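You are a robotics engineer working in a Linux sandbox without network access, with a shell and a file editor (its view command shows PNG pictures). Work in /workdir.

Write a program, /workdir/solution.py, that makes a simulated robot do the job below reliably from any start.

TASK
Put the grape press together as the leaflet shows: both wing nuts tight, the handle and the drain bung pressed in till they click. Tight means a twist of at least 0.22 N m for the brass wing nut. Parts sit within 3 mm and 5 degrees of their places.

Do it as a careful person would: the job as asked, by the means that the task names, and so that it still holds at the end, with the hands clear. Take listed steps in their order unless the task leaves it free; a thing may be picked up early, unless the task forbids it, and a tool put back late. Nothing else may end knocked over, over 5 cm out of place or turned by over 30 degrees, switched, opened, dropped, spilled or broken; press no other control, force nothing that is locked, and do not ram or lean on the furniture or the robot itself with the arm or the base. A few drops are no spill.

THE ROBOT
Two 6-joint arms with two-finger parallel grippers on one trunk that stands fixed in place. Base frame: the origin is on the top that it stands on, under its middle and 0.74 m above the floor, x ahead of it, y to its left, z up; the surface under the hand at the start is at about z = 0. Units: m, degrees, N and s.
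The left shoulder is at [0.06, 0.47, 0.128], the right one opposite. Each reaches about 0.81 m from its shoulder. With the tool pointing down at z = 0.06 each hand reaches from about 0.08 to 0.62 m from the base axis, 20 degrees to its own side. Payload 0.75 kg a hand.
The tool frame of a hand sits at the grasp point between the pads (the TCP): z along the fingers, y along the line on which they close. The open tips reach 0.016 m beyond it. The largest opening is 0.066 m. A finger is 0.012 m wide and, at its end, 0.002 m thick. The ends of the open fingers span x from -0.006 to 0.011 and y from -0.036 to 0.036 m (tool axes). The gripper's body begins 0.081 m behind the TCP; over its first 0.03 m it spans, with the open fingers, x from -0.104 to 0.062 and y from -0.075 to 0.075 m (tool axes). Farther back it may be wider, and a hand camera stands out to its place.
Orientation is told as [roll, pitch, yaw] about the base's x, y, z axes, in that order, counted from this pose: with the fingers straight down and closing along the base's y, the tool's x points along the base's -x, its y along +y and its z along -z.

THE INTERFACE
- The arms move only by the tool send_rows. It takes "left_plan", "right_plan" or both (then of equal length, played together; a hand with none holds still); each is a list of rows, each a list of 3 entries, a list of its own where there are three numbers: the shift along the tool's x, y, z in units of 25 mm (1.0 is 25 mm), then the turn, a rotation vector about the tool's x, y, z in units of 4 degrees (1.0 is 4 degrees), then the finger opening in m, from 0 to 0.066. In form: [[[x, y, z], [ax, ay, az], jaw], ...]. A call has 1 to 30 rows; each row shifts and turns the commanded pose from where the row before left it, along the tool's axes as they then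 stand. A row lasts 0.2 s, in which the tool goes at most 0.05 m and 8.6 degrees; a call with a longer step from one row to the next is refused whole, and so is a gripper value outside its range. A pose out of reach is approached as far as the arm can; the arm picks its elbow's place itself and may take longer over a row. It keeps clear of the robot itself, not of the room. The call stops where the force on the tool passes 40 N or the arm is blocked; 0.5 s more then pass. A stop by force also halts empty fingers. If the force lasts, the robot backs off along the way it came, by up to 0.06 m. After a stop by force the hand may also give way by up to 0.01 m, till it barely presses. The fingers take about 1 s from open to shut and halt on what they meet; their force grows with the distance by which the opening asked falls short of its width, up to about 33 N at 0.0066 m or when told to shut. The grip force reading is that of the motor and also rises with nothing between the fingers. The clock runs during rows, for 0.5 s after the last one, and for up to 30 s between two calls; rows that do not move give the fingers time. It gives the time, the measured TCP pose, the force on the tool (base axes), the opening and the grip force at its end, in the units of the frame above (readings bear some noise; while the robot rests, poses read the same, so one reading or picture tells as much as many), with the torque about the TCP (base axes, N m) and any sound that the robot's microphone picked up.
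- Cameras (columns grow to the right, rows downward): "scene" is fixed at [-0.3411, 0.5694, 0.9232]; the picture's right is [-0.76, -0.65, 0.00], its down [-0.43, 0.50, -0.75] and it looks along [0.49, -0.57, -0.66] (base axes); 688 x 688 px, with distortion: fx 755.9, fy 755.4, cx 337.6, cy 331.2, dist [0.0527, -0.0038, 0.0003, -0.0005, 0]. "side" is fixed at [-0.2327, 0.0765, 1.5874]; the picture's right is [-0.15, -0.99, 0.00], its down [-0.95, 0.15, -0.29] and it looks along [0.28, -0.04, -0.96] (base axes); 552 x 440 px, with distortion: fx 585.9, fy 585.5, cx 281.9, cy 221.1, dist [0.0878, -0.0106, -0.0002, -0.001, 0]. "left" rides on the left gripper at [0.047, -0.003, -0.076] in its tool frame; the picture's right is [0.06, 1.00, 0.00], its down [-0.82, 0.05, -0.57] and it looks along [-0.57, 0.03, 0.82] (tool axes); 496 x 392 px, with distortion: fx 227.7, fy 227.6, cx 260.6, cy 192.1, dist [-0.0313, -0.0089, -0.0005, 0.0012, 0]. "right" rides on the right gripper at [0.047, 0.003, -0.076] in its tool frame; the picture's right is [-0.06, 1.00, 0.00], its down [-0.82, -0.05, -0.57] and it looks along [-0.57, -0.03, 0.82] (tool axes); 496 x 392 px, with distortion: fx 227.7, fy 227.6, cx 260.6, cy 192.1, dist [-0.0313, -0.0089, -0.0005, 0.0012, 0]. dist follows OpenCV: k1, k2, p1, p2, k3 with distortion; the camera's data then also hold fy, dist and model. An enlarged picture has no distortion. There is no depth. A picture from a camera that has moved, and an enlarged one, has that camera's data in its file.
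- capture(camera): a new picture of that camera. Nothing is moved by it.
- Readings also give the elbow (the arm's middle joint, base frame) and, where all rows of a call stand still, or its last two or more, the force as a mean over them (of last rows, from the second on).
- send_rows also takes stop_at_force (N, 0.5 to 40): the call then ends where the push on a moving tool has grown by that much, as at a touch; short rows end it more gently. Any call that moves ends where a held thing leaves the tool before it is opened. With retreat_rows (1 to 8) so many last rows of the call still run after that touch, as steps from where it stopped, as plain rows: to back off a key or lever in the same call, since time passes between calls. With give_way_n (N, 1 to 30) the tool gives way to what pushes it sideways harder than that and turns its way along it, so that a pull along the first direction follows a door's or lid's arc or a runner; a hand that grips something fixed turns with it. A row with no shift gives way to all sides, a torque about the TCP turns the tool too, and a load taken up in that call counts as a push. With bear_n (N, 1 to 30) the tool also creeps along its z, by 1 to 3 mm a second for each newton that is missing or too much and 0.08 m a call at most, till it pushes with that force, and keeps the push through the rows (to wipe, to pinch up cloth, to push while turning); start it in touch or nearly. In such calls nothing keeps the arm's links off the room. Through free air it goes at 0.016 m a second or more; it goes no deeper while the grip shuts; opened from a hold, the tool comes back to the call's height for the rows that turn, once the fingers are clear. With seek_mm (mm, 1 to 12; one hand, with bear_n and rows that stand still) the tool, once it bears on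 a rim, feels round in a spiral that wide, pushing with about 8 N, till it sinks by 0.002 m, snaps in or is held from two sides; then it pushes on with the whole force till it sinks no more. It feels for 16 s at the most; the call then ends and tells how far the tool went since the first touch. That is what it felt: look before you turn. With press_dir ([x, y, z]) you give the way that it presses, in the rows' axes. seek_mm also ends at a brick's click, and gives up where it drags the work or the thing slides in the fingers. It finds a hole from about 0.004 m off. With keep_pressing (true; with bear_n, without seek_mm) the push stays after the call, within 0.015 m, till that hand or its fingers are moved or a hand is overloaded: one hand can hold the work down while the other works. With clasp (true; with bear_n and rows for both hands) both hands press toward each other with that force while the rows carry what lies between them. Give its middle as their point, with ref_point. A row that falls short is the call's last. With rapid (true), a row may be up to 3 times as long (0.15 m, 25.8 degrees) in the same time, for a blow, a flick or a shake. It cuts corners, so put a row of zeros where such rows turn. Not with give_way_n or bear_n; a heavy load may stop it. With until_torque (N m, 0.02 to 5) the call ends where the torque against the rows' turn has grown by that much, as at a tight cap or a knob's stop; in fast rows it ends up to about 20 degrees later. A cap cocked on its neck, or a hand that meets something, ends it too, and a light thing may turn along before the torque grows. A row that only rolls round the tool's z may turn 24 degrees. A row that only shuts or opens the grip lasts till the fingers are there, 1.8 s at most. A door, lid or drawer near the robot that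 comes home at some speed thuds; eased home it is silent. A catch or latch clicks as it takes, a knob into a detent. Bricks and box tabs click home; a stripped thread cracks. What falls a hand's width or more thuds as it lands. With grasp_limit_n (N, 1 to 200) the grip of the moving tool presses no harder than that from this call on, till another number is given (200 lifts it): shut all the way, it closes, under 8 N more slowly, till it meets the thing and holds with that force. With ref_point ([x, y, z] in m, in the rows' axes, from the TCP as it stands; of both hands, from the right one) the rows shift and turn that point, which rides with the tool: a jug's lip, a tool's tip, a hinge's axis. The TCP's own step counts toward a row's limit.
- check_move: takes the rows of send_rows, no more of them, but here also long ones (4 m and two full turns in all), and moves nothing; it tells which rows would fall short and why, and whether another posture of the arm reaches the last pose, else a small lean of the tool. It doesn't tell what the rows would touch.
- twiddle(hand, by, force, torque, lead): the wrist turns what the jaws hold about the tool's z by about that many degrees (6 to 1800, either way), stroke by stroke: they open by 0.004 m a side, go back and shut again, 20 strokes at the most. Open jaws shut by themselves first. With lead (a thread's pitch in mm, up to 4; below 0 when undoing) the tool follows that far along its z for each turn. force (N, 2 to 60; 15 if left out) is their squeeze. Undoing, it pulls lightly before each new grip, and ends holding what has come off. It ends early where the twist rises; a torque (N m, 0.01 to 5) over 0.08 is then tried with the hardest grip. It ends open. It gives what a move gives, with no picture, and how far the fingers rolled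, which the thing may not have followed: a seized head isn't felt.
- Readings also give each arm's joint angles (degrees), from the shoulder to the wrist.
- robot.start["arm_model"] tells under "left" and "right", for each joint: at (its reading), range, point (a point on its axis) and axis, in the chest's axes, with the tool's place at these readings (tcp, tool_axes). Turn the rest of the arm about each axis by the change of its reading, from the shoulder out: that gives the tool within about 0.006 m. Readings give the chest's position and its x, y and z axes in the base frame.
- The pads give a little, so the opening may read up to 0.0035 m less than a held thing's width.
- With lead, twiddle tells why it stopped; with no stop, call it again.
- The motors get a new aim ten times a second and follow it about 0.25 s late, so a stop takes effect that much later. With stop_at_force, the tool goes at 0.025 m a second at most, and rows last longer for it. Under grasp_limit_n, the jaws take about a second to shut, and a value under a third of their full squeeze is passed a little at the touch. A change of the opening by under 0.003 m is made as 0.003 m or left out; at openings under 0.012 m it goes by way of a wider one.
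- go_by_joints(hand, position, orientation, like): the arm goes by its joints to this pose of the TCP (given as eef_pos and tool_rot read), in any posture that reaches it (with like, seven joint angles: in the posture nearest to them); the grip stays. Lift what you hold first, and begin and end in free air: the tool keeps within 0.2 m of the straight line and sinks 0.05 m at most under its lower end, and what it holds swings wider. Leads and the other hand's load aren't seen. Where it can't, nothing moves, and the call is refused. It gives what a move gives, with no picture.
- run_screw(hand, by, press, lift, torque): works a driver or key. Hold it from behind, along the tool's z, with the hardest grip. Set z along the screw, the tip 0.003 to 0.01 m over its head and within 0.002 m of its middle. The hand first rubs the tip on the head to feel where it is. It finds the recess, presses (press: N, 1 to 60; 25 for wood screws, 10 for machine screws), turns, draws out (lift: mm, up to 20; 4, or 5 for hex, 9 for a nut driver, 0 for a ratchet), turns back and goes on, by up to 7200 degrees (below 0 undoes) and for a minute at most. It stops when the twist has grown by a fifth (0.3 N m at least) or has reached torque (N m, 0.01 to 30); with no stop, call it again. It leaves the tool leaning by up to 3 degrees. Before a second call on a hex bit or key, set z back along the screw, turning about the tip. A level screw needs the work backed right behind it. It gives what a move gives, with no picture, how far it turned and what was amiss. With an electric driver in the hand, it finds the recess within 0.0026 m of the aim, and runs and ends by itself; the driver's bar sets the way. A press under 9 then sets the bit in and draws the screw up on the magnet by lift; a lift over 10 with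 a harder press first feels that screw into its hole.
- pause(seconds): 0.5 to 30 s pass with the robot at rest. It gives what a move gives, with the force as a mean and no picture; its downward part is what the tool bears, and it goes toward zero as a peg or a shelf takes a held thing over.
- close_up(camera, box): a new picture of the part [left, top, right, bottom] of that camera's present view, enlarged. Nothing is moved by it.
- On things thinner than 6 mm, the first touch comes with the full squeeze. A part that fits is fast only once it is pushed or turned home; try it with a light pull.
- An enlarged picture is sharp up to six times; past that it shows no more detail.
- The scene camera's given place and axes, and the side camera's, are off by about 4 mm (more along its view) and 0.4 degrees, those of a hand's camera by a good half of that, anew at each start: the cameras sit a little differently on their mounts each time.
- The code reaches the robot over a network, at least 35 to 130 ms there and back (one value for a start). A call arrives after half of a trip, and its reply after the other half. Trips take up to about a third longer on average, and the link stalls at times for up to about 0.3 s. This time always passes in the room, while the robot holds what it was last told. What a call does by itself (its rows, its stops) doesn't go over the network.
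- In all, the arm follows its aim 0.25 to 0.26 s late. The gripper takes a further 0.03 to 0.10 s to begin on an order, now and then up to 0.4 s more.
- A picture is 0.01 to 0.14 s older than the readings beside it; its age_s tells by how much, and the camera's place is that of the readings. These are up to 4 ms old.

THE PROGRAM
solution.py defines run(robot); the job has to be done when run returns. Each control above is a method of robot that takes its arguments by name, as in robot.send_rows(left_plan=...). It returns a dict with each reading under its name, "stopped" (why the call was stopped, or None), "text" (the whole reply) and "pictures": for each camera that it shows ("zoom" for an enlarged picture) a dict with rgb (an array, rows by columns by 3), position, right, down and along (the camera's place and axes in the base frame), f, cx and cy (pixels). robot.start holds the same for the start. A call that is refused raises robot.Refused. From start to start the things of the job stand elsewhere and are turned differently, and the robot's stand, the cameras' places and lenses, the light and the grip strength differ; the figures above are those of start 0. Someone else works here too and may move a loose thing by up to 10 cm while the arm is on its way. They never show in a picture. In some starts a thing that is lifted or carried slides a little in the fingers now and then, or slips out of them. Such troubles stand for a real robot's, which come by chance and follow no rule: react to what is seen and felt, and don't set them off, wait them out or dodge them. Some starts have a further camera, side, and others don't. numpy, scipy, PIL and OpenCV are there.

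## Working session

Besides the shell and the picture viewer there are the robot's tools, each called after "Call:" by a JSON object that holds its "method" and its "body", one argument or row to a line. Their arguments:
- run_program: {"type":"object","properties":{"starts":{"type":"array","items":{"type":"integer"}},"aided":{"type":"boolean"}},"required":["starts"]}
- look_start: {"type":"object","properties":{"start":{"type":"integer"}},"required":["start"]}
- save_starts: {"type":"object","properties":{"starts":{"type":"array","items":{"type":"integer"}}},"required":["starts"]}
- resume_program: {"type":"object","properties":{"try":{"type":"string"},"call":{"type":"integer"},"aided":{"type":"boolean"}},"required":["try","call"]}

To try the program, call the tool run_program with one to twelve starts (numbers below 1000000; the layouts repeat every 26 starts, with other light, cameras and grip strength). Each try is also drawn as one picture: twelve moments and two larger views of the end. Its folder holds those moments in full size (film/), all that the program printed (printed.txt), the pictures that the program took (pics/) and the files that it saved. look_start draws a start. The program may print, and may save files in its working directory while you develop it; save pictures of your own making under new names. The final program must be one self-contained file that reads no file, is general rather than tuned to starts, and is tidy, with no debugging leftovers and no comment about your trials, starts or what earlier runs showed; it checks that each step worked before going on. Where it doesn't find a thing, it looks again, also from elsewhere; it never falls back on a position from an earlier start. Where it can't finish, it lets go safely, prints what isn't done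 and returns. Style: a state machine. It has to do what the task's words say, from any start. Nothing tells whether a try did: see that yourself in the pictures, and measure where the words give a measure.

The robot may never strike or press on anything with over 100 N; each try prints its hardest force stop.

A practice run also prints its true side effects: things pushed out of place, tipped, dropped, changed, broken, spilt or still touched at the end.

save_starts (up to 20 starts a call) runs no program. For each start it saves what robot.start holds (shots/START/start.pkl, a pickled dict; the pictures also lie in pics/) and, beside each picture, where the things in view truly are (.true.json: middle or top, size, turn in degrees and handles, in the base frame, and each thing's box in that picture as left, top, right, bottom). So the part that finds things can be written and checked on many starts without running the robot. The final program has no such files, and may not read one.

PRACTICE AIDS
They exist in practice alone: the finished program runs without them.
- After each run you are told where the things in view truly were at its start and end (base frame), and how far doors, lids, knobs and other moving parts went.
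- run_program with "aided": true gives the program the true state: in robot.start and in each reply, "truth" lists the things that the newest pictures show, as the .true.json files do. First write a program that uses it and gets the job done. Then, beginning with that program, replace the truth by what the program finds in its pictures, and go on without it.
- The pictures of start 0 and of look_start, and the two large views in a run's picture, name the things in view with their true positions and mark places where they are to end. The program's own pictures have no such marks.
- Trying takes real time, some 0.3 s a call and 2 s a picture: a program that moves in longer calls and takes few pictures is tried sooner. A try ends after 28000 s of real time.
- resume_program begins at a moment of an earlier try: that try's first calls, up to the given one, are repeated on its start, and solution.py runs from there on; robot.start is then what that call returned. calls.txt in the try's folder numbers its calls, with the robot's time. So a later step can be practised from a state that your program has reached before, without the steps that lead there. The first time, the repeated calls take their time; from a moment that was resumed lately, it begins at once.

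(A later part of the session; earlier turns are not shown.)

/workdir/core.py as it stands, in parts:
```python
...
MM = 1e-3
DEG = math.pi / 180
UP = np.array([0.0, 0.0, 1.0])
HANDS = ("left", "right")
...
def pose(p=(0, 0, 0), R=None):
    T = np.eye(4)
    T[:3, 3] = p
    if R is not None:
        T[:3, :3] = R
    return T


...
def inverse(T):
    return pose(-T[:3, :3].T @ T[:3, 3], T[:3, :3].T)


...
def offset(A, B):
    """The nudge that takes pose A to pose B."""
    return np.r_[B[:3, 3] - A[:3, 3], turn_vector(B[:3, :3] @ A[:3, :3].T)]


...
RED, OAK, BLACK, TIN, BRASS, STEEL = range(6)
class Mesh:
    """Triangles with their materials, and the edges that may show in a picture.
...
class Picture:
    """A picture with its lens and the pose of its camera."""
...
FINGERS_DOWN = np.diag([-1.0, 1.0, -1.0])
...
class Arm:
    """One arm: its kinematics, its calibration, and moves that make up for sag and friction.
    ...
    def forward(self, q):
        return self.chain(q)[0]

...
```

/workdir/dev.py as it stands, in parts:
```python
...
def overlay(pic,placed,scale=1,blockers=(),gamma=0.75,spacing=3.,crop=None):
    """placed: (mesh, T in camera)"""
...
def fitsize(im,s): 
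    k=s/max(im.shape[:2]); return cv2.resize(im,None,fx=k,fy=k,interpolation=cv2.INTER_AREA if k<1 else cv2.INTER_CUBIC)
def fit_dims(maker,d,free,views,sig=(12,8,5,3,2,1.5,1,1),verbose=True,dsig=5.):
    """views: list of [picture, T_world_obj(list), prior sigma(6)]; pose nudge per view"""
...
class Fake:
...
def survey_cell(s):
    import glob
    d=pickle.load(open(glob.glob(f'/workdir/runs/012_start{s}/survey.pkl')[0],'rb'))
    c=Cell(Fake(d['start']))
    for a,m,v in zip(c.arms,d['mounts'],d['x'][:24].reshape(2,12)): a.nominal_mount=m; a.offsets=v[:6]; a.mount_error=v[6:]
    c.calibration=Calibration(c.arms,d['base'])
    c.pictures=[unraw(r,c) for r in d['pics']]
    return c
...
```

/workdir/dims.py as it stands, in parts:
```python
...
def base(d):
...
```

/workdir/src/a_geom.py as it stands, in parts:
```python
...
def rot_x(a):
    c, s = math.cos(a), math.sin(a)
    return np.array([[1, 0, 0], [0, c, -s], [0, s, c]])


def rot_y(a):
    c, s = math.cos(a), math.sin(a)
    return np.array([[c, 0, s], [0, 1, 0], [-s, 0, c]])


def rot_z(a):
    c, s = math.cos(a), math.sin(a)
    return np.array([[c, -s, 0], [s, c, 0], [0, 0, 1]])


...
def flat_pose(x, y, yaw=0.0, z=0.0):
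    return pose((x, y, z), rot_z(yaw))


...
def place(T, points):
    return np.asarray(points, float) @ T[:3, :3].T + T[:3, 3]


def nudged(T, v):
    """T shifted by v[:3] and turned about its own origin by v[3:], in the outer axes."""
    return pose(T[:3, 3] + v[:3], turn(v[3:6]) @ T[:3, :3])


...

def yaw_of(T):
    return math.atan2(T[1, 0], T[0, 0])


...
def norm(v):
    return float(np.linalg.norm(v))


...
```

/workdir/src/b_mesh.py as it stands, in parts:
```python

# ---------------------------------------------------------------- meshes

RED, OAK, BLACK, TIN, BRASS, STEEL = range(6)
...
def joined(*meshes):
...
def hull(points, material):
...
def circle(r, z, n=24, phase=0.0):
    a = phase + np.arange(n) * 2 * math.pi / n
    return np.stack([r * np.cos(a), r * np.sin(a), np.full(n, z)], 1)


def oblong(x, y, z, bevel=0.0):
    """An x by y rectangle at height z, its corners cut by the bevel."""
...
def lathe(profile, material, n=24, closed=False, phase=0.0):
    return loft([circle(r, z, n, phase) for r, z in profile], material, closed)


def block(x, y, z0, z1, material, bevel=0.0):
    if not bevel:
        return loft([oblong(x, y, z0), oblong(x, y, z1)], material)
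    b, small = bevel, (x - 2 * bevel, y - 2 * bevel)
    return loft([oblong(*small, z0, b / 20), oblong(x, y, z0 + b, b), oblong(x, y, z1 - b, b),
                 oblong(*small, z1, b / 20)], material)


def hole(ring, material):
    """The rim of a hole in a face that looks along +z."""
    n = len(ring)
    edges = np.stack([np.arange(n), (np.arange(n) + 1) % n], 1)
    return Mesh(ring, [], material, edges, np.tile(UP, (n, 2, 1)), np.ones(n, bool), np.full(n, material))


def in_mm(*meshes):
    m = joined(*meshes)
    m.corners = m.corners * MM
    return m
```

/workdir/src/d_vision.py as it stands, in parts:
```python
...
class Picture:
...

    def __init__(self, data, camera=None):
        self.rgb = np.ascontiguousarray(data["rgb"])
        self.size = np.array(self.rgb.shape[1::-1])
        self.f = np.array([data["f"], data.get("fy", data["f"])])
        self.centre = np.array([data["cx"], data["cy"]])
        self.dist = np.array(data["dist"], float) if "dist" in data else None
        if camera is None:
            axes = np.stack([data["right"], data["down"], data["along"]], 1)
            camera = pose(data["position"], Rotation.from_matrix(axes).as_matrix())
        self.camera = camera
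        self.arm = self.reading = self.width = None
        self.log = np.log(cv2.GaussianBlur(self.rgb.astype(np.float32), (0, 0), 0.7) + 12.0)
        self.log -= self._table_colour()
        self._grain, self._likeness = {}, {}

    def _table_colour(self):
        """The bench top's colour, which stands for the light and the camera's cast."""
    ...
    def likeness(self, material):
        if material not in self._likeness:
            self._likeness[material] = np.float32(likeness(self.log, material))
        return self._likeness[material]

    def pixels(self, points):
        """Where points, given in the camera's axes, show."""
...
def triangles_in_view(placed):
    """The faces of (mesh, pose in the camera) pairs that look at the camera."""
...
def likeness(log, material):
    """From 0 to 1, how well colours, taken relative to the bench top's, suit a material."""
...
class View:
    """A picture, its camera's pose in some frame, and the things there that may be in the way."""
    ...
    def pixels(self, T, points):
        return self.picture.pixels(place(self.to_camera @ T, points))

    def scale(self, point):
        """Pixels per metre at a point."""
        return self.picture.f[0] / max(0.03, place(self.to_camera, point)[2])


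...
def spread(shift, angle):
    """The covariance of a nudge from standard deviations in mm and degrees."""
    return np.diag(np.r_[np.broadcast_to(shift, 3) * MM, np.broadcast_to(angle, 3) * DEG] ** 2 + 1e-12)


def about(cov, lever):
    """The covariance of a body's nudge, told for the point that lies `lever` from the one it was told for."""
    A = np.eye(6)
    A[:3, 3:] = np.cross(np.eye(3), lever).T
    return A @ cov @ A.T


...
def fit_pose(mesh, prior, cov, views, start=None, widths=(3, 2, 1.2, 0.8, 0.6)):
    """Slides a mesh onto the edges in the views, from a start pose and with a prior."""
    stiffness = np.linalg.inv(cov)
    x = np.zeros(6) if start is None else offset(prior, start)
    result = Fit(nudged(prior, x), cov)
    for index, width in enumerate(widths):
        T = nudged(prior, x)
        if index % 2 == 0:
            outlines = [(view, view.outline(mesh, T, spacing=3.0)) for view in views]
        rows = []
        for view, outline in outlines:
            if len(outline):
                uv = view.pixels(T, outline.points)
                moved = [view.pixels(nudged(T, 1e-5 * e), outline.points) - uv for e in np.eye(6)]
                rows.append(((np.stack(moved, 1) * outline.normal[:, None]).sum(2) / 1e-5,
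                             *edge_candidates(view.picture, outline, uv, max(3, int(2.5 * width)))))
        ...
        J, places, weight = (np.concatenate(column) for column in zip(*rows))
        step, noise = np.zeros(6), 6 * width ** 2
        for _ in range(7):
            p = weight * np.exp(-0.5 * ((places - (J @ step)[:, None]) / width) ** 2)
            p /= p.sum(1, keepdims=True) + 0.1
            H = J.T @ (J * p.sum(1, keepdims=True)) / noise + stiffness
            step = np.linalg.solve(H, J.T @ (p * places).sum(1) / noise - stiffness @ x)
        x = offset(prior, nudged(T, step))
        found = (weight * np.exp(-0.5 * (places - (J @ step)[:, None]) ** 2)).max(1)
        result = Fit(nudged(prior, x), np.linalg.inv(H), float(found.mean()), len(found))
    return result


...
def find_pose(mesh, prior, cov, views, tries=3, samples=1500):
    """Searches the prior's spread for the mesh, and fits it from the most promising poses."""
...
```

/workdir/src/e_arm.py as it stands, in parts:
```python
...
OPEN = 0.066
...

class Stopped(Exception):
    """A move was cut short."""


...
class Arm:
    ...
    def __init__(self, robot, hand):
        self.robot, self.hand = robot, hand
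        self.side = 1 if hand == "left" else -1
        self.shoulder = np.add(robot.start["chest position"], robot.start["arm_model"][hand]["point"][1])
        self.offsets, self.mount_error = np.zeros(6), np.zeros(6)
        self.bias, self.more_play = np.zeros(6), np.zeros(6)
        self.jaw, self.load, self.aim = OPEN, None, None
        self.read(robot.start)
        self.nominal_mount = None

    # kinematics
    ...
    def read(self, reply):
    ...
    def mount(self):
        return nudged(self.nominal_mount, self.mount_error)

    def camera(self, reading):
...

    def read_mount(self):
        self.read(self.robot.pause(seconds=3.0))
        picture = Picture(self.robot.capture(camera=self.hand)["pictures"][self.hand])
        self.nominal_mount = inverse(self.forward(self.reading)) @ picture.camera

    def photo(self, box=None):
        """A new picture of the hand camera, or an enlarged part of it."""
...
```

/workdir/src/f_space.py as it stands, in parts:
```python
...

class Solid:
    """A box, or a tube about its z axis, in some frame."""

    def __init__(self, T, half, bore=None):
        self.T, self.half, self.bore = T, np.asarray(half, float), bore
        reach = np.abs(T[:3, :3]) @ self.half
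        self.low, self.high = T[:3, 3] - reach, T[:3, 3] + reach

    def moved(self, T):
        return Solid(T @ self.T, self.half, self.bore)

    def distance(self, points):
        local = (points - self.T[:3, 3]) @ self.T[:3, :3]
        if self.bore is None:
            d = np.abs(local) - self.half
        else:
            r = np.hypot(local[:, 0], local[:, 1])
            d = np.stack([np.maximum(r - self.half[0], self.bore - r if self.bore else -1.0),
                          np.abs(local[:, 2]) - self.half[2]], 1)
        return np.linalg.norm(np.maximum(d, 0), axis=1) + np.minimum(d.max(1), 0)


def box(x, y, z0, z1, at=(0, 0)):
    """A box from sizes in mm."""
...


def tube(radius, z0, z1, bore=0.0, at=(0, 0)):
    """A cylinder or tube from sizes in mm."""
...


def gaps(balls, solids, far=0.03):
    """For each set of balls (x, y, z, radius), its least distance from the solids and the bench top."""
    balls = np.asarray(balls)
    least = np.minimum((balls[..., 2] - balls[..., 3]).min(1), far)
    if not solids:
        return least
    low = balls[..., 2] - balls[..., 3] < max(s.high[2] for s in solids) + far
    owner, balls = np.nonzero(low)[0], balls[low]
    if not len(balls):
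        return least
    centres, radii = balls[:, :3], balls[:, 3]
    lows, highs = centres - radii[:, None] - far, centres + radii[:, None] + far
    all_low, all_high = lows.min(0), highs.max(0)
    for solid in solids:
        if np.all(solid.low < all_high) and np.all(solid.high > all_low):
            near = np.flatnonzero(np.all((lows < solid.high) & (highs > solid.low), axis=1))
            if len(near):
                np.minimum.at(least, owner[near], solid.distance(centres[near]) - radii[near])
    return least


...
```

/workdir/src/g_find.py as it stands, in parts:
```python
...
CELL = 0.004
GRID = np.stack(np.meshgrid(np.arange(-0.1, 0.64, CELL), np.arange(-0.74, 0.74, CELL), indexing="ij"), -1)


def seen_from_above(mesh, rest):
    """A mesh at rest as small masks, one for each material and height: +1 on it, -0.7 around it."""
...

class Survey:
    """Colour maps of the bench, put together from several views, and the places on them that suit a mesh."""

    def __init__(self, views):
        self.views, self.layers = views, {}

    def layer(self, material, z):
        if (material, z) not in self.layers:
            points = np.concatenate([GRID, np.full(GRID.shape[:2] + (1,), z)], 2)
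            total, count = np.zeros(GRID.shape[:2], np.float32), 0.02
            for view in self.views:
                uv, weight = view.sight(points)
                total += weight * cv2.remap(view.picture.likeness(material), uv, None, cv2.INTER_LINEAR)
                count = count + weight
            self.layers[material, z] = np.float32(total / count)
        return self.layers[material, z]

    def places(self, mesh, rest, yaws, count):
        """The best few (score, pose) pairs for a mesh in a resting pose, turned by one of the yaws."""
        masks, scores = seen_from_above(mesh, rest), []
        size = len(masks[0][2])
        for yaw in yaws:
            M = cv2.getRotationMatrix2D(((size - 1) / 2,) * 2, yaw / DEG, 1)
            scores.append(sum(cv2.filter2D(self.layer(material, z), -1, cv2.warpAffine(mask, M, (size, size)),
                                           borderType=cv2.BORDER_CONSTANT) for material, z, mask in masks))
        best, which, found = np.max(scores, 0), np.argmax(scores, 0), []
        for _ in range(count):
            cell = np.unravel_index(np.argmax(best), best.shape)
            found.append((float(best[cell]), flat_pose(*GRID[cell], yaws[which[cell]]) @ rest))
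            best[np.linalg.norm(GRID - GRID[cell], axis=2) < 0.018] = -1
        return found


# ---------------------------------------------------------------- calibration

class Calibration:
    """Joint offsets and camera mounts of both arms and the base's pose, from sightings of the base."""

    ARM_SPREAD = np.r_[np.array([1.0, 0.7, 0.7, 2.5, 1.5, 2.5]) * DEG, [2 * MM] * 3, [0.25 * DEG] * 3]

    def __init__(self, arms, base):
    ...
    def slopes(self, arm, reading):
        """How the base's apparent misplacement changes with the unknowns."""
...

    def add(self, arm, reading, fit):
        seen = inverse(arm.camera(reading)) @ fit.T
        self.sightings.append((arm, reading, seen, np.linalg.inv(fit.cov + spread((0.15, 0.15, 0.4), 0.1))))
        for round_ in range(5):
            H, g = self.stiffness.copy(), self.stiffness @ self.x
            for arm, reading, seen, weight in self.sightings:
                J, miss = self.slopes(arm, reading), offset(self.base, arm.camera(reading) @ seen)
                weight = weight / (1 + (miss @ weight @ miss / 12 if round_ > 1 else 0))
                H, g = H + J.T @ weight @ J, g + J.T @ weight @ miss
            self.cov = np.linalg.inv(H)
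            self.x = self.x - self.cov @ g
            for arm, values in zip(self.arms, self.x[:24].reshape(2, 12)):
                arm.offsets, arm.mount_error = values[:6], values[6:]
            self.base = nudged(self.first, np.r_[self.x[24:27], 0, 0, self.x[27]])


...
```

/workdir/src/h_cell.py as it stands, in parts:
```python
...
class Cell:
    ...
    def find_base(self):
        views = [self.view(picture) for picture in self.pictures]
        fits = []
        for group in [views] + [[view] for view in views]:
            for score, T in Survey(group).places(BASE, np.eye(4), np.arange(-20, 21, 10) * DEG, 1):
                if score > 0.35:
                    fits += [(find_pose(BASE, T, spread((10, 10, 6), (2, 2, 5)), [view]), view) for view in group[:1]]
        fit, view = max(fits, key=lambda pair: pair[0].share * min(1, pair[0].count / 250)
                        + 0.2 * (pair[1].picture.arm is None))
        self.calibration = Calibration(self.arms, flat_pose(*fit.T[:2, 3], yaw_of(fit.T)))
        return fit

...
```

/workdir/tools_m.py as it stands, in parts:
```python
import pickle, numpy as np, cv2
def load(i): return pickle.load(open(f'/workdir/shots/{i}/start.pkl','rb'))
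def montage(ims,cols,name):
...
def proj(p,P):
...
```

```bash
cd /workdir && cat > tmp/f6.py <<'E'
from dev import *
for s in (0,2,3,5,6,7,9,12):
    st=load(s)
    for h in HANDS:
        a=Arm(Fake(st),h); R=Rotation.from_euler('xyz',st[h+'_tool_rot'],degrees=True).as_matrix()@FINGERS_DOWN; T=pose(st[h+'_eef_pos'],R)
        ang=np.radians(st[h+'_joint angles'])[[0,1,3,4,5,6]]; ang[[0,3,5]]*=-a.side
        e=offset(T,a.forward(ang)); e2=offset(T,a.forward(a.reading)); C=Picture(st['pictures'][h]).camera
        M=inverse(T)@C
        print(s,h[0],'fk-eef',e[:3]*1e3,e[3:]/DEG,'read',e2[:3]*1e3,'mount',M[:3,3]*1e3,'world',R@(M[:3,3]*1e3-[47,-2.8*a.side,-75.3]),a.shoulder)
print(st['arm_model']['left']); print(st['chest position'],st['chest axes'])
E
./py tmp/f6.py; python3 -c "
import json;print(json.load(open('/workdir/start0/pics/000_left.json')))"
```

```text
0 l fk-eef [-0.13  0.12 -0.28] [-0.   0.1 -0.1] read [-0.01  0.04 -0.01] mount [ 48.12  -3.08 -75.37] world [-1.12 -0.28  0.07] [0.06 0.47 0.13]
0 r fk-eef [-0.03 -0.09 -0.26] [0.04 0.03 0.04] read [-0.   -0.03 -0.03] mount [ 46.85   2.35 -74.8 ] world [ 0.15 -0.45 -0.5 ] [ 0.06 -0.47  0.13]
2 l fk-eef [-0.15  0.17  0.06] [0.01 0.04 0.  ] read [-0.02  0.03 -0.01] mount [ 46.29  -3.49 -75.5 ] world [ 0.71 -0.69  0.19] [0.06 0.47 0.13]
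2 r fk-eef [ 0.24  0.27 -0.18] [ 0.04 -0.02  0.1 ] read [ 0.03  0.   -0.02] mount [ 46.74   2.94 -75.02] world [ 0.25  0.14 -0.29] [ 0.06 -0.47  0.13]
3 l fk-eef [-0.4   0.08 -0.05] [0.02 0.03 0.  ] read [-0.05  0.05 -0.03] mount [ 48.29  -3.59 -75.49] world [-1.29 -0.79  0.19] [0.06 0.47 0.13]
3 r fk-eef [-0.23  0.57  0.1 ] [-0.03  0.06  0.1 ] read [0.02 0.07 0.05] mount [ 46.52   2.72 -75.6 ] world [ 0.48 -0.08  0.3 ] [ 0.06 -0.47  0.13]
5 l fk-eef [-0.03 -0.1  -0.36] [-0.01  0.1  -0.06] read [-0.01  0.   -0.02] mount [ 48.53  -3.28 -75.47] world [-1.53 -0.49  0.18] [0.06 0.47 0.13]
5 r fk-eef [-0.39  0.    0.16] [-0.07  0.01  0.06] read [-0.03  0.01  0.02] mount [ 46.99   2.52 -74.96] world [ 0.01 -0.28 -0.33] [ 0.06 -0.47  0.13]
6 l fk-eef [-0.05  0.21  0.32] [-0.01 -0.   -0.07] read [0.01 0.05 0.04] mount [ 45.93  -2.77 -75.39] world [1.07 0.03 0.08] [0.06 0.47 0.13]
6 r fk-eef [ 0.05  0.57 -0.02] [0.07 0.04 0.14] read [0.03 0.03 0.01] mount [ 47.25   3.25 -75.1 ] world [-0.25  0.45 -0.2 ] [ 0.06 -0.47  0.13]
7 l fk-eef [-0.28 -0.12  0.24] [-0.03  0.02 -0.06] read [-0.   -0.01  0.02] mount [ 46.76  -1.51 -75.46] world [0.24 1.29 0.17] [0.06 0.47 0.13]
7 r fk-eef [-0.36 -0.28  0.21] [-0.02  0.11  0.1 ] read [-0.   -0.03  0.02] mount [ 47.56   2.73 -75.16] world [-0.56 -0.08 -0.14] [ 0.06 -0.47  0.13]
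9 l fk-eef [-0.58  0.02 -0.02] [ 0.07  0.05 -0.07] read [-0.06  0.   -0.  ] mount [ 47.09  -4.39 -75.28] world [-0.09 -1.59 -0.03] [0.06 0.47 0.13]
9 r fk-eef [-0.1   0.09 -0.2 ] [0.01 0.1  0.17] read [-0.01 -0.03  0.  ] mount [ 46.43   2.49 -74.98] world [ 0.57 -0.31 -0.32] [ 0.06 -0.47  0.13]
12 l fk-eef [ 0.    0.28 -0.09] [-0.01  0.1  -0.06] read [0.02 0.04 0.03] mount [ 48.26  -1.82 -75.59] world [-1.25  0.98  0.3 ] [0.06 0.47 0.13]
12 r fk-eef [-0.18 -0.06 -0.24] [0.01 0.07 0.12] read [ 0.   -0.04 -0.02] mount [ 47.32   2.18 -74.89] world [-0.33 -0.63 -0.4 ] [ 0.06 -0.47  0.13]
{'at': [-0.01, -2.64, 0.0, 80.31, -0.16, 102.91, -0.23], 'range': [[-175.0, 175.0], [-104.0, 70.0], [0.0, 0.0], [2.0, 178.0], [-175.0, 175.0], [-105.0, 126.0], [-175.0, 175.0]], 'point': [[0.06, 0.47, -0.048], [0.06, 0.47, 0.0], [0.06, 0.47, 0.0], [0.1057, 0.47, 0.3025], [0.3011, 0.4701, 0.3451], [0.3988, 0.4701, 0.3665], [0.3977, 0.4704, 0.2617]], 'axis': [[0.0, 0.0, -1.0], [-0.0002, 1.0, 0.0], [0.0, 0.0, 0.0], [-0.0002, 1.0, 0.0], [-0.977, -0.0002, -0.2134], [-0.0008, 1.0, 0.0028], [0.0103, -0.0028, 0.9999]], 'slides': [False, False, False, False, False, False, False], 'tcp': [0.3968, 0.4706, 0.1667], 'tool_axes': [[-1.0, 0.0023, 0.0095], [0.0023, 1.0, 0.0027], [-0.0095, 0.0028, -1.0]]}
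[-0.0, 0.0002, 0.1279] [[1.0, -0.0002, 0.0], [0.0002, 1.0, 0.0], [0.0, 0.0, 1.0]]
{'position': [0.2525, 0.4673, 0.4018], 'right': [-0.0585, 0.9983, -0.0015], 'down': [0.8213, 0.049, 0.5683], 'along': [0.5673, 0.0321, -0.8228], 'f': 227.7, 'cx': 260.6, 'cy': 192.1, 'fy': 227.6, 'dist': [-0.0313, -0.0089, -0.0005, 0.0012, 0], 'model': 'radial', 'age_s': 0.087}
```

```bash
cd /workdir && cat > tmp/f7.py <<'E'
from dev import *
meds=pickle.load(open('tmp/meds.pkl','rb'))
def tips(d):
    P=np.array([(d['xb'],d['yb'],-25),(d['x0'],0,16),(d['x1'],0,16),(d['x1'],d['y1'],16),(d['xc'],d['yc'],-20)],float)+(0,33,0)
    Q=np.vstack([P,P*(1,-1,1)]); e=np.array([(0,1),(1,2),(3,4)]); e=np.vstack([e,e[:,::-1]+5])
    if d['flip']: e=e[:,::-1]
    return Mesh(Q*MM,[],STEEL,e,np.tile(-UP,(len(e),2,1)),np.ones(len(e),bool),np.full(len(e),STEEL))
for flip in (0,1):
    d=dict(xb=-16,yb=2.3,x0=-4,x1=8.5,y1=2,xc=19,yc=13.6,flip=flip)
    views=[[Picture(r,m),np.eye(4),[2*MM]*3+[.25*DEG]*3] for r,m,e,w in meds.values()]
    d,Ts=fit_dims(tips,d,['xb','x0','x1','y1','xc'],views,sig=(6,4,3,2,1.5,1,.7,.5,.5))
    X=np.array([offset(m,inverse(T)@m) for T,(r,m,e,w) in zip(Ts,meds.values())]); E=np.array([v[2] for v in meds.values()])
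    print('mean',X.mean(0)[:3]*1e3,'sd',X.std(0)[:3]*1e3,X.std(0)[3:]/DEG,'diff to calib',(X-E).mean(0)[:3]*1e3,(X-E).std(0)[:3]*1e3)
for k,x,e in list(zip(meds,X,E))[::3]: print(k,x[:3]*1e3,x[3:]/DEG,e[:3]*1e3)
E
./py tmp/f7.py
```

```text
xb=-19.9(0.5), x0=-9.3(0.5), x1=12.7(1.1), y1=2.8(3.7), xc=19.7(0.4)  inl 0.05
mean [0.03 0.14 0.09] sd [1.17 1.04 0.71] [0.02 0.01 0.02] diff to calib [ 0.4   0.33 -0.89] [1.77 1.38 2.95]
xb=-12.3(0.4), x0=-0.9(0.4), x1=9.0(0.6), y1=1.3(1.6), xc=17.2(0.4)  inl 0.79
mean [-0.04 -0.19  0.6 ] sd [1.79 0.95 2.42] [0.09 0.08 0.12] diff to calib [ 0.33 -0.   -0.38] [0.87 0.72 1.  ]
(2, 'left') [0.62 1.39 1.11] [ 0.12  0.05 -0.29] [-1.1   0.86  1.89]
(3, 'right') [0.35 0.02 4.37] [ 0.12  0.14 -0.18] [-0.41 -0.5   4.31]
(6, 'left') [-1.35 -0.74  3.53] [ 0.12 -0.04 -0.26] [-2.63 -0.31  5.85]
(7, 'right') [-2.78 -0.81  2.45] [-0.06 -0.17  0.06] [-2.07 -1.38  0.93]
(12, 'left') [ 2.1  -1.42 -2.14] [ 0.06  0.09 -0.08] [ 2.61 -0.41 -1.31]
(14, 'right') [ 0.43 -0.38 -0.99] [-0.14  0.09  0.22] [ 0.43 -0.43  0.9 ]
(19, 'left') [ 1.   -0.1  -1.96] [-0.06 -0.01  0.05] [ 0.67 -0.68 -2.59]
(22, 'right') [-0.9  -1.24  2.44] [0.02 0.02 0.01] [-1.03 -1.35  1.41]
```

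```bash
cd /workdir
python3 - <<'E'
s=open('src/f_space.py').read()
a=s.index('class Solid:'); b=s.index('def gaps(')
solids=s[a:b]
open('src/f_space.py','w').write(s[:a]+s[b:])
m=open('src/b_mesh.py').read()
m+='\n\n'+solids.rstrip()+'\n'
m=m.replace('- meshes','- meshes and solids')
open('src/b_mesh.py','w').write(m)
E
cat > src/c_parts.py <<'E'


# ---------------------------------------------------------------- the parts (sizes in mm)

POST_Y, SLOT_RADIUS, DECK_Z = 94.0, 58.0, 31.0
SLEEVE_Z, SHOULDER_Z, STUD_Z = 62.8, 160.0, 189.0
DRAIN_X, SPOUT_Z = -106.0, 22.5
SLOT_ANGLES = [(15 + 30 * k) * DEG for k in range(12)]
STAVE_LENGTH, SLOT_FLOOR_Z, RACK_FLOOR_Z = 115.0, 15.0, 8.0
POCKETS = [(x, y) for x in (-46, 0, 46) for y in (-26, 26)]
PINCH = np.array([3.0, 0, 10.0])
X, Y, Z = np.eye(3)


class Grip:
    """The tool's pose in a part's frame, with the part's width there and the opening that clears it."""

    def __init__(self, point, closing, along, tilt, width, opening, cost=0.0, pinch=PINCH):
        axes = np.stack([np.cross(closing, along), closing, along], 1) @ rot_y(-tilt * DEG)
        self.T = pose(np.asarray(point) * MM, axes) @ pose(-np.asarray(pinch) * MM)
        self.width, self.opening, self.cost = width * MM, opening * MM, cost


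class Kind:
    """A sort of thing: its looks, its bulk, the poses it rests in and the ways to hold it.

    `turns` tells how often it looks the same in one turn about its z axis; 0 stands for round.
    """

    def __init__(self, name, pieces, solids, turns, rests=(np.eye(4),), mass=0.0, centre_z=0.0, grips=()):
        self.name, self.mesh, self.solids, self.turns, self.rests = name, in_mm(*pieces), solids, turns, rests
        self.mass, self.centre, self.grips = mass, Z * centre_z * MM, grips
        a, b = (self.mesh.corners[self.mesh.edges[:, k]] for k in (0, 1))
        points = np.vstack([np.linspace(u, v, 2 + int(norm(v - u) / 0.007)) for u, v in zip(a, b)])
        points = points[np.argsort(-np.linalg.norm(points - self.centre, axis=1))]
        points = points[np.unique(np.round(points / 0.007), axis=0, return_index=True)[1]]
        self.balls = np.column_stack([points, np.zeros(len(points))])
        self.radius = float(np.linalg.norm(points - self.centre, axis=1).max())


def around(count):
    return [rot_z(2 * math.pi * k / count) @ X for k in range(count)]


def base_kind():
    pieces = [lathe([(81.5, 0), (81.5, 21), (79.5, 21), (79.5, 8), (60, 8), (60, 0)], RED, 48, closed=True),
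              lathe([(72.8, 5), (72.8, DECK_Z)], RED, 12),
              block(43, 32, 0, SPOUT_Z, RED).moved((-100.5, 0, 0)),
              hole(circle(5.1, SPOUT_Z, 16) + (DRAIN_X, 0, 0), RED)]
    slot = hole(oblong(12.1, 23.2, DECK_Z) + (SLOT_RADIUS, 0, 0), RED)
    pieces += [slot.moved(R=rot_z(a)) for a in SLOT_ANGLES]
    solids = [tube(81.5, 0, 21), tube(72, 0, DECK_Z), box(43, 32, 0, SPOUT_Z, (-100.5, 0)), box(37, 261, 0, 12)]
    for side in (1, -1):
        post = joined(lathe([(9.7, 5), (9.7, SLEEVE_Z)], RED, 16), lathe([(6, 58), (6, SHOULDER_Z)], STEEL, 16),
                      lathe([(4, 155), (4, STUD_Z - 1), (3, STUD_Z)], STEEL, 16))
        pieces += [post.moved((0, side * POST_Y, 0)), block(37, 60.6, 0, 12, RED).moved((0, side * 100.3, 0))]
        solids += [tube(r, 0, z, at=(0, side * POST_Y)) for r, z in ((9.7, SLEEVE_Z), (6, SHOULDER_Z), (4, STUD_Z))]
    return Kind("base", pieces, solids, 1)


def stave_kind():
    grips = [Grip((0, 0, STAVE_LENGTH - 13), closing, -Z, tilt, width, width + 14, cost + abs(tilt - 10) / 40)
             for closing, width, cost in ((X, 12, 0), (-X, 12, 0), (Y, 23, 0.7), (-Y, 23, 0.7))
             for tilt in (-8, 0, 10, 20, 30)]
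    return Kind("stave", [block(12, 23, 0, STAVE_LENGTH, OAK, 1.5)], [box(12, 23, 0, STAVE_LENGTH)], 2,
                mass=0.025, centre_z=STAVE_LENGTH / 2, grips=grips)


def rack_kind(full):
    pieces = [block(136, 97, 0, RACK_FLOOR_Z, OAK)] + [block(29.7, 36.8, 4, 28, OAK).moved((*at, 0)) for at in POCKETS]
    if full:
        pieces += [block(12, 23, RACK_FLOOR_Z, RACK_FLOOR_Z + STAVE_LENGTH, OAK, 1.5).moved((*at, 0)) for at in POCKETS]
    return Kind("rack", pieces, [box(136, 97, 0, RACK_FLOOR_Z), box(122, 89, 0, 28)], 2, centre_z=40 if full else 14)


def hoop_kind():
    pieces = [lathe([(69.5, 0), (69.5, 16), (66, 16), (66, 0)], BLACK, 48, closed=True)]
    for side in (1, -1):
        pieces += [block(40, 26, 0, 16, BLACK).moved((side * 88, 0, 0)), hole(circle(6.8, 16, 16) + (side * POST_Y, 0, 0), BLACK)]
    return Kind("eared hoop", pieces, [tube(69.5, 0, 16, 66), box(40, 26, 0, 16, (88, 0)), box(40, 26, 0, 16, (-88, 0))],
                2, mass=0.15, centre_z=8)


def top_kind():
    pieces = [lathe([(69.5, 0), (69.5, 19), (54.6, 19), (54.6, 16), (66, 16), (66, 0)], TIN, 48, closed=True)]
    return Kind("top hoop", pieces, [tube(69.5, 0, 19, 66), tube(69.5, 16, 19, 54.6)], 0, mass=0.12, centre_z=12)


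def follower_kind():
    pieces = [lathe([(49, 0), (50.5, 1.5), (50.5, 12.5), (49, 14)], OAK, 48), lathe([(15, 5), (15, 81), (13, 83)], OAK),
              lathe([(11, 80), (11, 84)], STEEL)]
    return Kind("follower", pieces, [tube(50.5, 0, 14), tube(15, 0, 84)], 0, mass=0.12, centre_z=20)


def beam_kind():
    pieces = [block(220, 26, 38.5, 54, RED), lathe([(17, 33), (17, 60), (14, 62)], RED),
              lathe([(8, 0), (8, 72)], STEEL, 16), block(10.4, 10.4, 60, 87, STEEL, 1.0)]
    pieces += [hole(circle(4.5, 54, 16) + (side * POST_Y, 0, 0), RED) for side in (1, -1)]
    return Kind("beam", pieces, [box(220, 26, 38.5, 54), tube(17, 33, 62), tube(8, 0, 87)], 2,
                (np.eye(4), pose(Z * 12 * MM)), mass=0.3, centre_z=46)


def nut_kind():
    wing = [(7, 3), (15, 7), (20, 16), (19, 25), (13, 25), (7, 12)]
    pieces = [lathe([(9.5, 0), (9.5, 10), (7, 12)], BRASS), hole(circle(4.2, 12, 12), BRASS)]
    pieces += [hull([(side * x, y, z) for x, z in wing for y in (-2.25, 2.25)], BRASS) for side in (1, -1)]
    return Kind("wing nut", pieces, [tube(9.5, 0, 12), box(40, 4.5, 3, 25)], 2, mass=0.02, centre_z=9)


def handle_kind():
    grip = lathe([(7, 8), (9, 35), (8, 50), (5, 55)], OAK, 16)
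    pieces = [block(24, 24, 15, 35, BLACK, 2.5), block(22, 22, 0, 17, BLACK), hole(oblong(11, 11, 0), BLACK).moved(R=rot_x(math.pi))]
    pieces += [grip.moved((0, 0, 25), rot_y(side * 90 * DEG)) for side in (1, -1)]
    return Kind("handle", pieces, [box(24, 24, 0, 35), box(110, 18, 16, 34)], 2,
                (pose((0, 22 * MM, 12 * MM), rot_x(90 * DEG)),), mass=0.08, centre_z=22)


def bung_kind():
    pieces = [lathe([(9, 12), (9, 30.5), (7.5, 32)], OAK), lathe([(4, 0), (5, 1.5), (5, 14)], OAK, 16)]
    return Kind("bung", pieces, [tube(9, 12, 32), tube(5, 0, 12)], 0,
                (pose((-20 * MM, 0, 9 * MM), rot_y(90 * DEG)),), mass=0.005, centre_z=20)


def cradle_kind():
    pieces = [block(164, 52, 0, 6, OAK)]
    for x in (66, -66):
        pieces += [block(20, 44, 3, 48, OAK).moved((x, 0, 0))] + [block(20, 8, 45, 54, OAK).moved((x, y, 0)) for y in (18, -18)]
    return Kind("cradle", pieces, [box(164, 52, 0, 6), box(20, 44, 0, 54, (66, 0)), box(20, 44, 0, 54, (-66, 0))], 2, centre_z=20)


BASE, STAVE, RACK, FULL_RACK, HOOP, TOP = base_kind(), stave_kind(), rack_kind(False), rack_kind(True), hoop_kind(), top_kind()
FOLLOWER, BEAM, NUT, HANDLE, BUNG, CRADLE = follower_kind(), beam_kind(), nut_kind(), handle_kind(), bung_kind(), cradle_kind()
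BLOCK = Kind("block", [block(40, 40, 0, 20, OAK), hole(circle(5.3, 20, 16), OAK)], [box(40, 40, 0, 20)], 4, centre_z=10)


class Thing:
    """One thing on the bench, in a hand or in the press."""

    def __init__(self, kind, T):
        self.kind, self.T, self.fitted = kind, T, False

    @property
    def centre(self):
        return place(self.T, self.kind.centre)

    def solids(self, T=None):
        return [solid.moved(self.T if T is None else T) for solid in self.kind.solids]
E
python3 - <<'E'
import re
def sub(p,a,b,n=1):
    s=open(p).read(); assert a in s,(p,a); open(p,'w').write(s.replace(a,b) if n==0 else s.replace(a,b,n))
# vision
p='src/d_vision.py'
sub(p,'def __init__(self, data, camera=None):','def __init__(self, data, camera=None, white=None):')
sub(p,'        self.log -= self._table_colour()\n','        self.white = self._table_colour() if white is None else white\n        self.log -= self.white\n')
sub(p,'''    for index, width in enumerate(widths):
        T = nudged(prior, x)
''','''    fine = max(1.0, 0.35 * MM * max(view.scale(prior[:3, 3]) for view in views))
    for index, width in enumerate(np.maximum(widths, 0.6 * fine)):
        T = nudged(prior, x)
''')
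sub(p,"found = (weight * np.exp(-0.5 * (places - (J @ step)[:, None]) ** 2)).max(1)","found = (weight * np.exp(-0.5 * ((places - (J @ step)[:, None]) / fine) ** 2)).max(1)")
# arm
p='src/e_arm.py'
sub(p,'''

class Stopped''','''

def finger_edges():
    """The edges at which the open fingers stand out against the bench in their own camera."""
    corners = np.array([(-12.3, 2.3, -25), (-0.9, 0, 16), (9, 0, 16), (9, 1.3, 16), (17.2, 13.6, -20)]) * MM + Y * OPEN / 2
    edges = np.array([(1, 0), (2, 1), (4, 3), (5, 6), (6, 7), (8, 9)])
    return Mesh(np.vstack([corners, corners * (1, -1, 1)]), [], STEEL, edges, np.tile(-UP, (6, 2, 1)),
                np.ones(6, bool), np.full(6, STEEL))


class Stopped''')
sub(p,"        self.nominal_mount = None\n","        self.nominal_mount = self.white = None\n")
sub(p,'''            picture = Picture(self.robot.capture(camera=self.hand)["pictures"][self.hand])
        else:
            picture = Picture(self.robot.close_up(camera=self.hand, box=[int(v) for v in box])["pictures"]["zoom"])
''','''            data = self.robot.capture(camera=self.hand)["pictures"][self.hand]
        else:
            data = self.robot.close_up(camera=self.hand, box=[int(v) for v in box])["pictures"]["zoom"]
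        picture = Picture(data, white=self.white)
''')
sub(p,'''        picture = Picture(self.robot.capture(camera=self.hand)["pictures"][self.hand])
        self.nominal_mount = inverse(self.forward(self.reading)) @ picture.camera
''','''        self.lens = Picture(self.robot.capture(camera=self.hand)["pictures"][self.hand])
        self.nominal_mount = inverse(self.forward(self.reading)) @ self.lens.camera
''')
sub(p,"self.nominal_mount = self.white = None","self.lens = self.nominal_mount = self.white = None")
# find
p='src/g_find.py'; s=open(p).read()
s=s.replace('''GRID = np.stack(np.meshgrid(np.arange(-0.1, 0.64, CELL), np.arange(-0.74, 0.74, CELL), indexing="ij"), -1)
''','''BENCH = np.array([(-0.075, -0.76), (0.66, 0.76)])
''')
a=s.index('class Survey:'); b=s.index('# ---------------------------------------------------------------- calibration')
s=s[:a]+'''class Survey:
    """Colour maps of a part of the bench, put together from several views, and the things that they show."""

    def __init__(self, views, area=BENCH):
        low, high = np.maximum(area[0], BENCH[0]), np.minimum(area[1], BENCH[1])
        self.grid = np.stack(np.meshgrid(*map(np.arange, low, high, (CELL, CELL)), indexing="ij"), -1)
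        self.views, self.sights = views, {}
        self.masks = [np.ones(view.picture.size[::-1], np.float32) for view in views]

    def explain(self, mesh, T):
        """Leaves the pixels of a known thing out of the maps."""
        for view, mask in zip(self.views, self.masks):
            tri = triangles_in_view([(mesh, view.to_camera @ T)])
            tri = tri[(tri[..., 2] > 0.02).all(1)]
            shape = np.zeros(mask.shape, np.uint8)
            for corners in np.round(view.picture.pixels(tri)).astype(np.int32):
                cv2.fillConvexPoly(shape, corners, 1)
            reach = 1 + 2 * math.ceil(min(2 * MM * view.scale(T[:3, 3]), 12))
            mask[cv2.dilate(shape, np.ones((reach, reach))) > 0] = 0

    def layer(self, material, z):
        points = np.concatenate([self.grid, np.full(self.grid.shape[:2] + (1,), z)], 2)
        total, count = 0.0, 0.02
        for view, mask in zip(self.views, self.masks):
            uv, weight = view.sight(points)
            fresh = cv2.remap(mask, uv, None, cv2.INTER_NEAREST)
            total = total + weight * fresh * cv2.remap(view.picture.likeness(material), uv, None, cv2.INTER_LINEAR)
            count = count + weight * (0.1 + 0.9 * fresh)
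        return np.float32(total / count)

    def places(self, kind, rest, count):
        """The best few (score, pose) pairs for a kind of thing in one of its resting poses."""
        period = 2 * math.pi / max(1, kind.turns if rest[2, 2] > 0.9 else 1)
        steps = 1 if rest[2, 2] > 0.9 and not kind.turns else math.ceil(period * max(kind.radius, 0.02) / 0.012)
        yaws = np.arange(steps) * period / steps
        masks, scores = [(self.layer(material, z), mask) for material, z, mask in seen_from_above(kind.mesh, rest)], []
        size = len(masks[0][1])
        for yaw in yaws:
            M = cv2.getRotationMatrix2D(((size - 1) / 2,) * 2, yaw / DEG, 1)
            scores.append(sum(cv2.filter2D(layer, -1, cv2.warpAffine(mask, M, (size, size)),
                                           borderType=cv2.BORDER_CONSTANT) for layer, mask in masks))
        best, which, found = np.max(scores, 0), np.argmax(scores, 0), []
        for _ in range(count):
            cell = np.unravel_index(np.argmax(best), best.shape)
            found.append((float(best[cell]), flat_pose(*self.grid[cell], yaws[which[cell]]) @ rest))
            best[np.linalg.norm(self.grid - self.grid[cell], axis=2) < max(0.025, 0.6 * kind.radius)] = -1
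        return found

    def check(self, kind, T, looks=3):
        """Fits the edges of a thing in the views that show it best; gives the share found and the pose."""
        points = place(T, kind.balls[None, ::3, :3])
        weights = [view.sight(points)[1].mean() for view in self.views]
        views = [self.views[k] for k in np.argsort(weights)[::-1][:looks] if weights[k] > 0]
        cov = about(spread((4, 4, 0.5), (0.3, 0.3, 0.3 / kind.radius)), T[:3, 3] - place(T, kind.centre))
        starts = [T] if T[2, 2] > 0.9 else [T, spun(T, place(T, kind.centre), math.pi)]
        results = [(0.0, T)]
        for start in starts if views else ():
            fits = [find_pose(kind.mesh, start, cov, [view], 1, 400) for view in views]
            shares = np.array([fit.share * min(1.0, fit.count / 25) for fit in fits])
            nudge = shares ** 3 @ [offset(start, fit.T) for fit in fits] / max((shares ** 3).sum(), 1e-9)
            results.append((float(shares.mean()), nudged(start, nudge)))
        return max(results, key=lambda result: result[0])

    def find(self, kind, tries=3):
        """The likeliest place of a thing, as a score from 0 to 1 and a pose."""
        seeds = sorted((seed for rest in kind.rests for seed in self.places(kind, rest, tries)), key=lambda seed: -seed[0])
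        found = [(0.0, None)]
        for score, T in seeds[:tries]:
            if score > max(0.2, 0.6 * seeds[0][0]):
                share, T = self.check(kind, T)
                found.append((math.sqrt(score * share), T))
        return max(found, key=lambda pair: pair[0])


'''+s[b:]
a=s.index('    def add(self, arm, reading, fit):'); b=s.index('            self.cov = np.linalg.inv(H)')
s=s[:a]+'''    def add_fingers(self, arm, pictures):
        """Places a camera on its hand by the fingertips that it sees."""
        views = [View(picture, arm.nominal_mount) for picture in pictures]
        cov = about(spread(2, 0.25), -arm.nominal_mount[:3, 3])
        fit = fit_pose(finger_edges(), np.eye(4), cov, views, widths=(6, 4, 3, 2, 1.5, 1, 0.7, 0.6))
        if fit.share > 0.45:
            self.sightings.append((arm, None, inverse(arm.nominal_mount) @ fit.T, np.linalg.inv(spread(0.35, 0.5))))
            self.solve()

    def add(self, arm, reading, fit):
        seen = inverse(arm.camera(reading)) @ fit.T
        self.sightings.append((arm, reading, seen, np.linalg.inv(fit.cov + spread((0.15, 0.15, 0.4), 0.1))))
        self.solve()

    def misfit(self, arm, reading, seen):
        if reading is not None:
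            return self.slopes(arm, reading), offset(self.base, arm.camera(reading) @ seen)
        J, first = np.zeros((6, 28)), 12 * self.arms.index(arm) + 6
        J[:, first:first + 6] = np.eye(6)
        J[:3, first + 3:first + 6] = np.cross(np.eye(3), -arm.mount[:3, 3]).T
        return J, offset(np.eye(4), arm.mount @ seen)

    def solve(self):
        for round_ in range(5):
            H, g = self.stiffness.copy(), self.stiffness @ self.x
            for arm, reading, seen, weight in self.sightings:
                J, miss = self.misfit(arm, reading, seen)
                weight = weight / (1 + (miss @ weight @ miss / 12 if round_ > 1 else 0))
                H, g = H + J.T @ weight @ J, g + J.T @ weight @ miss
'''+s[b:]
s=s.replace("self.views, self.sights = views, {}","self.views = views")
open(p,'w').write(s)
sub('src/a_geom.py','def yaw_of(T):','''def spun(T, point, angle):
    """T turned about the upright line through a point."""
    return pose(point, rot_z(angle)) @ pose(-point) @ T


def yaw_of(T):''')
p='src/h_cell.py'
sub(p,'Survey(group).places(BASE, np.eye(4), np.arange(-20, 21, 10) * DEG, 1)','Survey(group).places(BASE, np.eye(4), 1)')
sub(p,'find_pose(BASE, ','find_pose(BASE.mesh, ',0)
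E
python3 build.py; cat > tmp/d2.py <<'E'
from dev import *
import sys,time,json,glob
ims=[]; out={}
for s in map(int,sys.argv[1:]):
    c=survey_cell(s); cal=c.calibration
    t=time.process_time()
    hp=[p for p in c.pictures if p.arm]
    sight=hp[12:]; fits=[]
    for p in sight:
        f=find_pose(BASE.mesh,cal.base,spread(1.5,.5),[c.view(p)],1,300); fits.append((p,inverse(p.arm.camera(p.reading))@f.T,f))
    for a in c.arms: a.offsets=np.zeros(6); a.mount_error=np.zeros(6)
    for a in c.arms: cal.add_fingers(a,[p for p in hp if p.arm is a][:6])
    for p,seen,f in fits:
        if f.share>.42: f.T=p.arm.camera(p.reading)@seen; cal.add(p.arm,p.reading,f)
    print('start',s,'base',cal.base[:3,3]*1e3,'%.2f'%(yaw_of(cal.base)/DEG),len(cal.sightings))
    for a in c.arms:
        a.white=np.median([p.white for p in hp if p.arm is a],0)
    views=[c.view(p) for p in c.pictures]; sv=Survey(views); sv.explain(BASE.mesh,cal.base); res=[]; txt=''
    for k in (FULL_RACK,FULL_RACK,BEAM,FOLLOWER,HOOP,TOP,CRADLE,HANDLE,BLOCK,NUT,NUT,BUNG):
        sc,T=sv.find(k)
        if T is None: txt+=f' {k.name}:none'; continue
        sv.explain(k.mesh,T); res.append((k.name,sc,T)); C=place(T,k.centre)*1e3
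        txt+=' %s %.2f(%.0f,%.0f,%.0f)'%(k.name.split()[-1],sc,C[0],C[1],yaw_of(T)/DEG)
    print(txt,'%.0fs'%(time.process_time()-t))
    out[s]=(cal.base,res,cal.x)
pickle.dump(out,open('tmp/found_%s.pkl'%sys.argv[1],'wb'))
E
(./py tmp/d2.py 2 3 5 6 7 9 > tmp/o1.txt & ./py tmp/d2.py 12 14 16 19 22 23 > tmp/o2.txt; wait; cat tmp/o1.txt tmp/o2.txt)
```

```text
start 2 base [293.28 -99.48  -0.64] 0.27 16
 rack 0.70(244,-378,90) rack 0.69(214,98,121) beam 0.71(528,339,116) follower 0.68(395,-448,4) hoop 0.61(395,107,91) hoop 0.63(400,-250,0) cradle 0.66(275,285,0) handle 0.59(413,309,68) block 0.88(209,-481,0) nut 0.53(181,-252,103) nut 0.39(224,-185,73) bung 0.73(307,-627,-58) 9s
start 3 base [ 295.23 -100.42   -0.6 ] -0.30 16
 rack 0.70(128,81,93) rack 0.67(243,-329,90) beam 0.62(219,-48,173) follower 0.66(549,-472,-0) hoop 0.61(413,117,88) hoop 0.54(404,-277,-0) cradle 0.63(276,285,0) handle 0.55(469,299,76) block 0.86(211,-484,-0) nut 0.40(130,-201,-8) nut 0.40(250,-611,140) bung 0.71(281,-478,69) 8s
start 5 base [ 291.87 -101.09   -0.98] -0.30 16
 rack 0.70(186,47,103) rack 0.65(145,-245,104) beam 0.72(335,324,157) follower 0.63(459,-524,0) hoop 0.59(414,10,84) hoop 0.68(364,-324,0) cradle 0.47(336,322,158) handle 0.60(535,275,-73) block 0.82(208,-485,1) nut 0.61(273,-536,45) nut 0.41(348,-475,154) bung 0.65(185,-548,-6) 8s
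start 6 base [ 296.94 -157.72   -0.23] -1.23 16
 rack 0.67(129,81,81) rack 0.65(119,-282,96) beam 0.65(211,238,-2) follower 0.68(110,-675,1) hoop 0.55(401,10,113) hoop 0.66(409,-370,0) cradle 0.44(212,237,-3) handle 0.47(441,279,177) block 0.79(204,-539,-1) nut 0.56(356,-241,57) nut 0.45(299,-485,108) bung 0.68(247,-435,108) 9s
start 7 base [292.3  -52.82   0.89] -0.61 16
 rack 0.70(257,215,87) rack 0.69(128,-190,59) beam 0.78(143,111,78) follower 0.59(524,-391,5) hoop 0.60(395,162,89) hoop 0.72(329,-290,0) cradle 0.65(280,330,-1) handle 0.61(456,400,168) block 0.89(201,-435,-1) nut 0.59(200,-323,71) nut 0.56(389,-569,49) bung 0.65(300,-462,109) 8s
start 9 base [292.24 100.08   0.69] -0.27 15
 rack 0.68(200,328,51) rack 0.65(258,-134,94) beam 0.79(393,467,90) follower 0.62(481,-351,-2) hoop 0.41(396,294,83) hoop 0.66(429,-198,-0) cradle 0.72(275,483,-0) handle 0.62(279,581,-152) block 0.71(208,-285,0) nut 0.63(103,-14,-2) nut 0.48(27,-276,-7) bung 0.72(129,-246,-74) 8s
start 12 base [ 297.39 -101.41   -0.53] 0.50 16
 rack 0.69(206,-255,96) rack 0.67(200,141,79) beam 0.74(354,98,97) follower 0.61(492,-378,-4) hoop 0.47(408,80,90) hoop 0.73(407,-221,0) cradle 0.62(281,286,1) handle 0.63(403,384,-11) block 0.84(216,-486,0) nut 0.55(395,-609,83) nut 0.33(106,-347,82) bung 0.67(294,-604,66) 9s
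start 14 base [288.35   2.94  -0.52] 0.40 16
 rack 0.68(119,136,65) rack 0.66(214,-222,71) beam 0.77(348,118,107) follower 0.61(406,-435,-0) hoop 0.51(387,219,90) hoop 0.63(429,-184,0) cradle 0.67(270,388,1) handle 0.49(217,454,177) block 0.79(209,-384,0) nut 0.43(259,-393,109) nut 0.43(354,-342,12) bung 0.44(237,-752,99) 9s
start 16 base [296.57  97.97  -0.06] 0.04 15
 rack 0.68(192,268,74) rack 0.66(237,-153,51) beam 0.72(478,535,93) follower 0.64(429,-214,6) hoop 0.52(404,248,106) hoop 0.67(430,-60,1) cradle 0.74(282,482,0) handle 0.62(324,576,26) block 0.76(208,-286,0) nut 0.62(493,-311,1) nut 0.48(259,-423,106) bung 0.70(68,-249,31) 8s
start 19 base [290.78  98.31  -0.98] -0.18 16
 rack 0.72(175,267,65) rack 0.70(187,-134,76) beam 0.73(484,422,4) follower 0.58(330,-333,1) hoop 0.64(416,255,86) hoop 0.71(350,-166,-1) cradle 0.72(275,483,-0) handle 0.60(444,577,-91) block 0.86(205,-287,-0) nut 0.58(426,12,149) nut 0.36(129,-300,78) bung 0.69(230,-361,55) 9s
start 22 base [296.63 101.63  -0.1 ] 0.43 16
 rack 0.67(260,-158,94) rack 0.67(162,282,102) beam 0.70(431,233,83) follower 0.60(501,-339,-0) hoop 0.47(413,223,85) hoop 0.65(425,-83,-0) cradle 0.66(281,486,1) handle 0.65(448,415,-111) block 0.73(215,-284,0) nut 0.58(156,-221,102) nut 0.47(88,-271,89) bung 0.67(169,-159,-170) 9s
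start 23 base [293.73 103.93  -0.36] 0.84 16
 rack 0.68(181,305,83) rack 0.67(129,-125,94) beam 0.75(488,464,90) follower 0.63(475,-275,1) hoop 0.61(419,283,98) hoop 0.62(439,-99,0) cradle 0.71(277,490,1) handle 0.66(350,589,-11) block 0.79(216,-284,1) nut 0.50(297,-243,71) nut 0.38(127,-313,102) bung 0.70(258,-176,-22) 8s
```

```bash
cd /workdir && cat > tmp/l1.py <<'E'
from dev import *
def leaf(d): return in_mm(hull([(x,y,z) for x,z in ((0,0),(d['d'],d['h']),(d['b'],0)) for y in (-d['W']/2,d['W']/2)],STEEL))
c=survey_cell(14); ps=[p for p in c.pictures if not p.arm]+[c.pictures[5],c.pictures[11]]
for p in ps:
    if p.arm: p.camera=p.arm.camera(p.reading)
T=flat_pose(.52,-.05,3*DEG); d=dict(d=110,h=235,b=160,W=420)
ims=[overlay(p,[(leaf(d),inverse(p.camera)@T)],spacing=2) for p in ps]
montage([fitsize(i,560) for i in ims],2,'tmp/a.png')
E
./py tmp/l1.py
```

```text
(no output)
```

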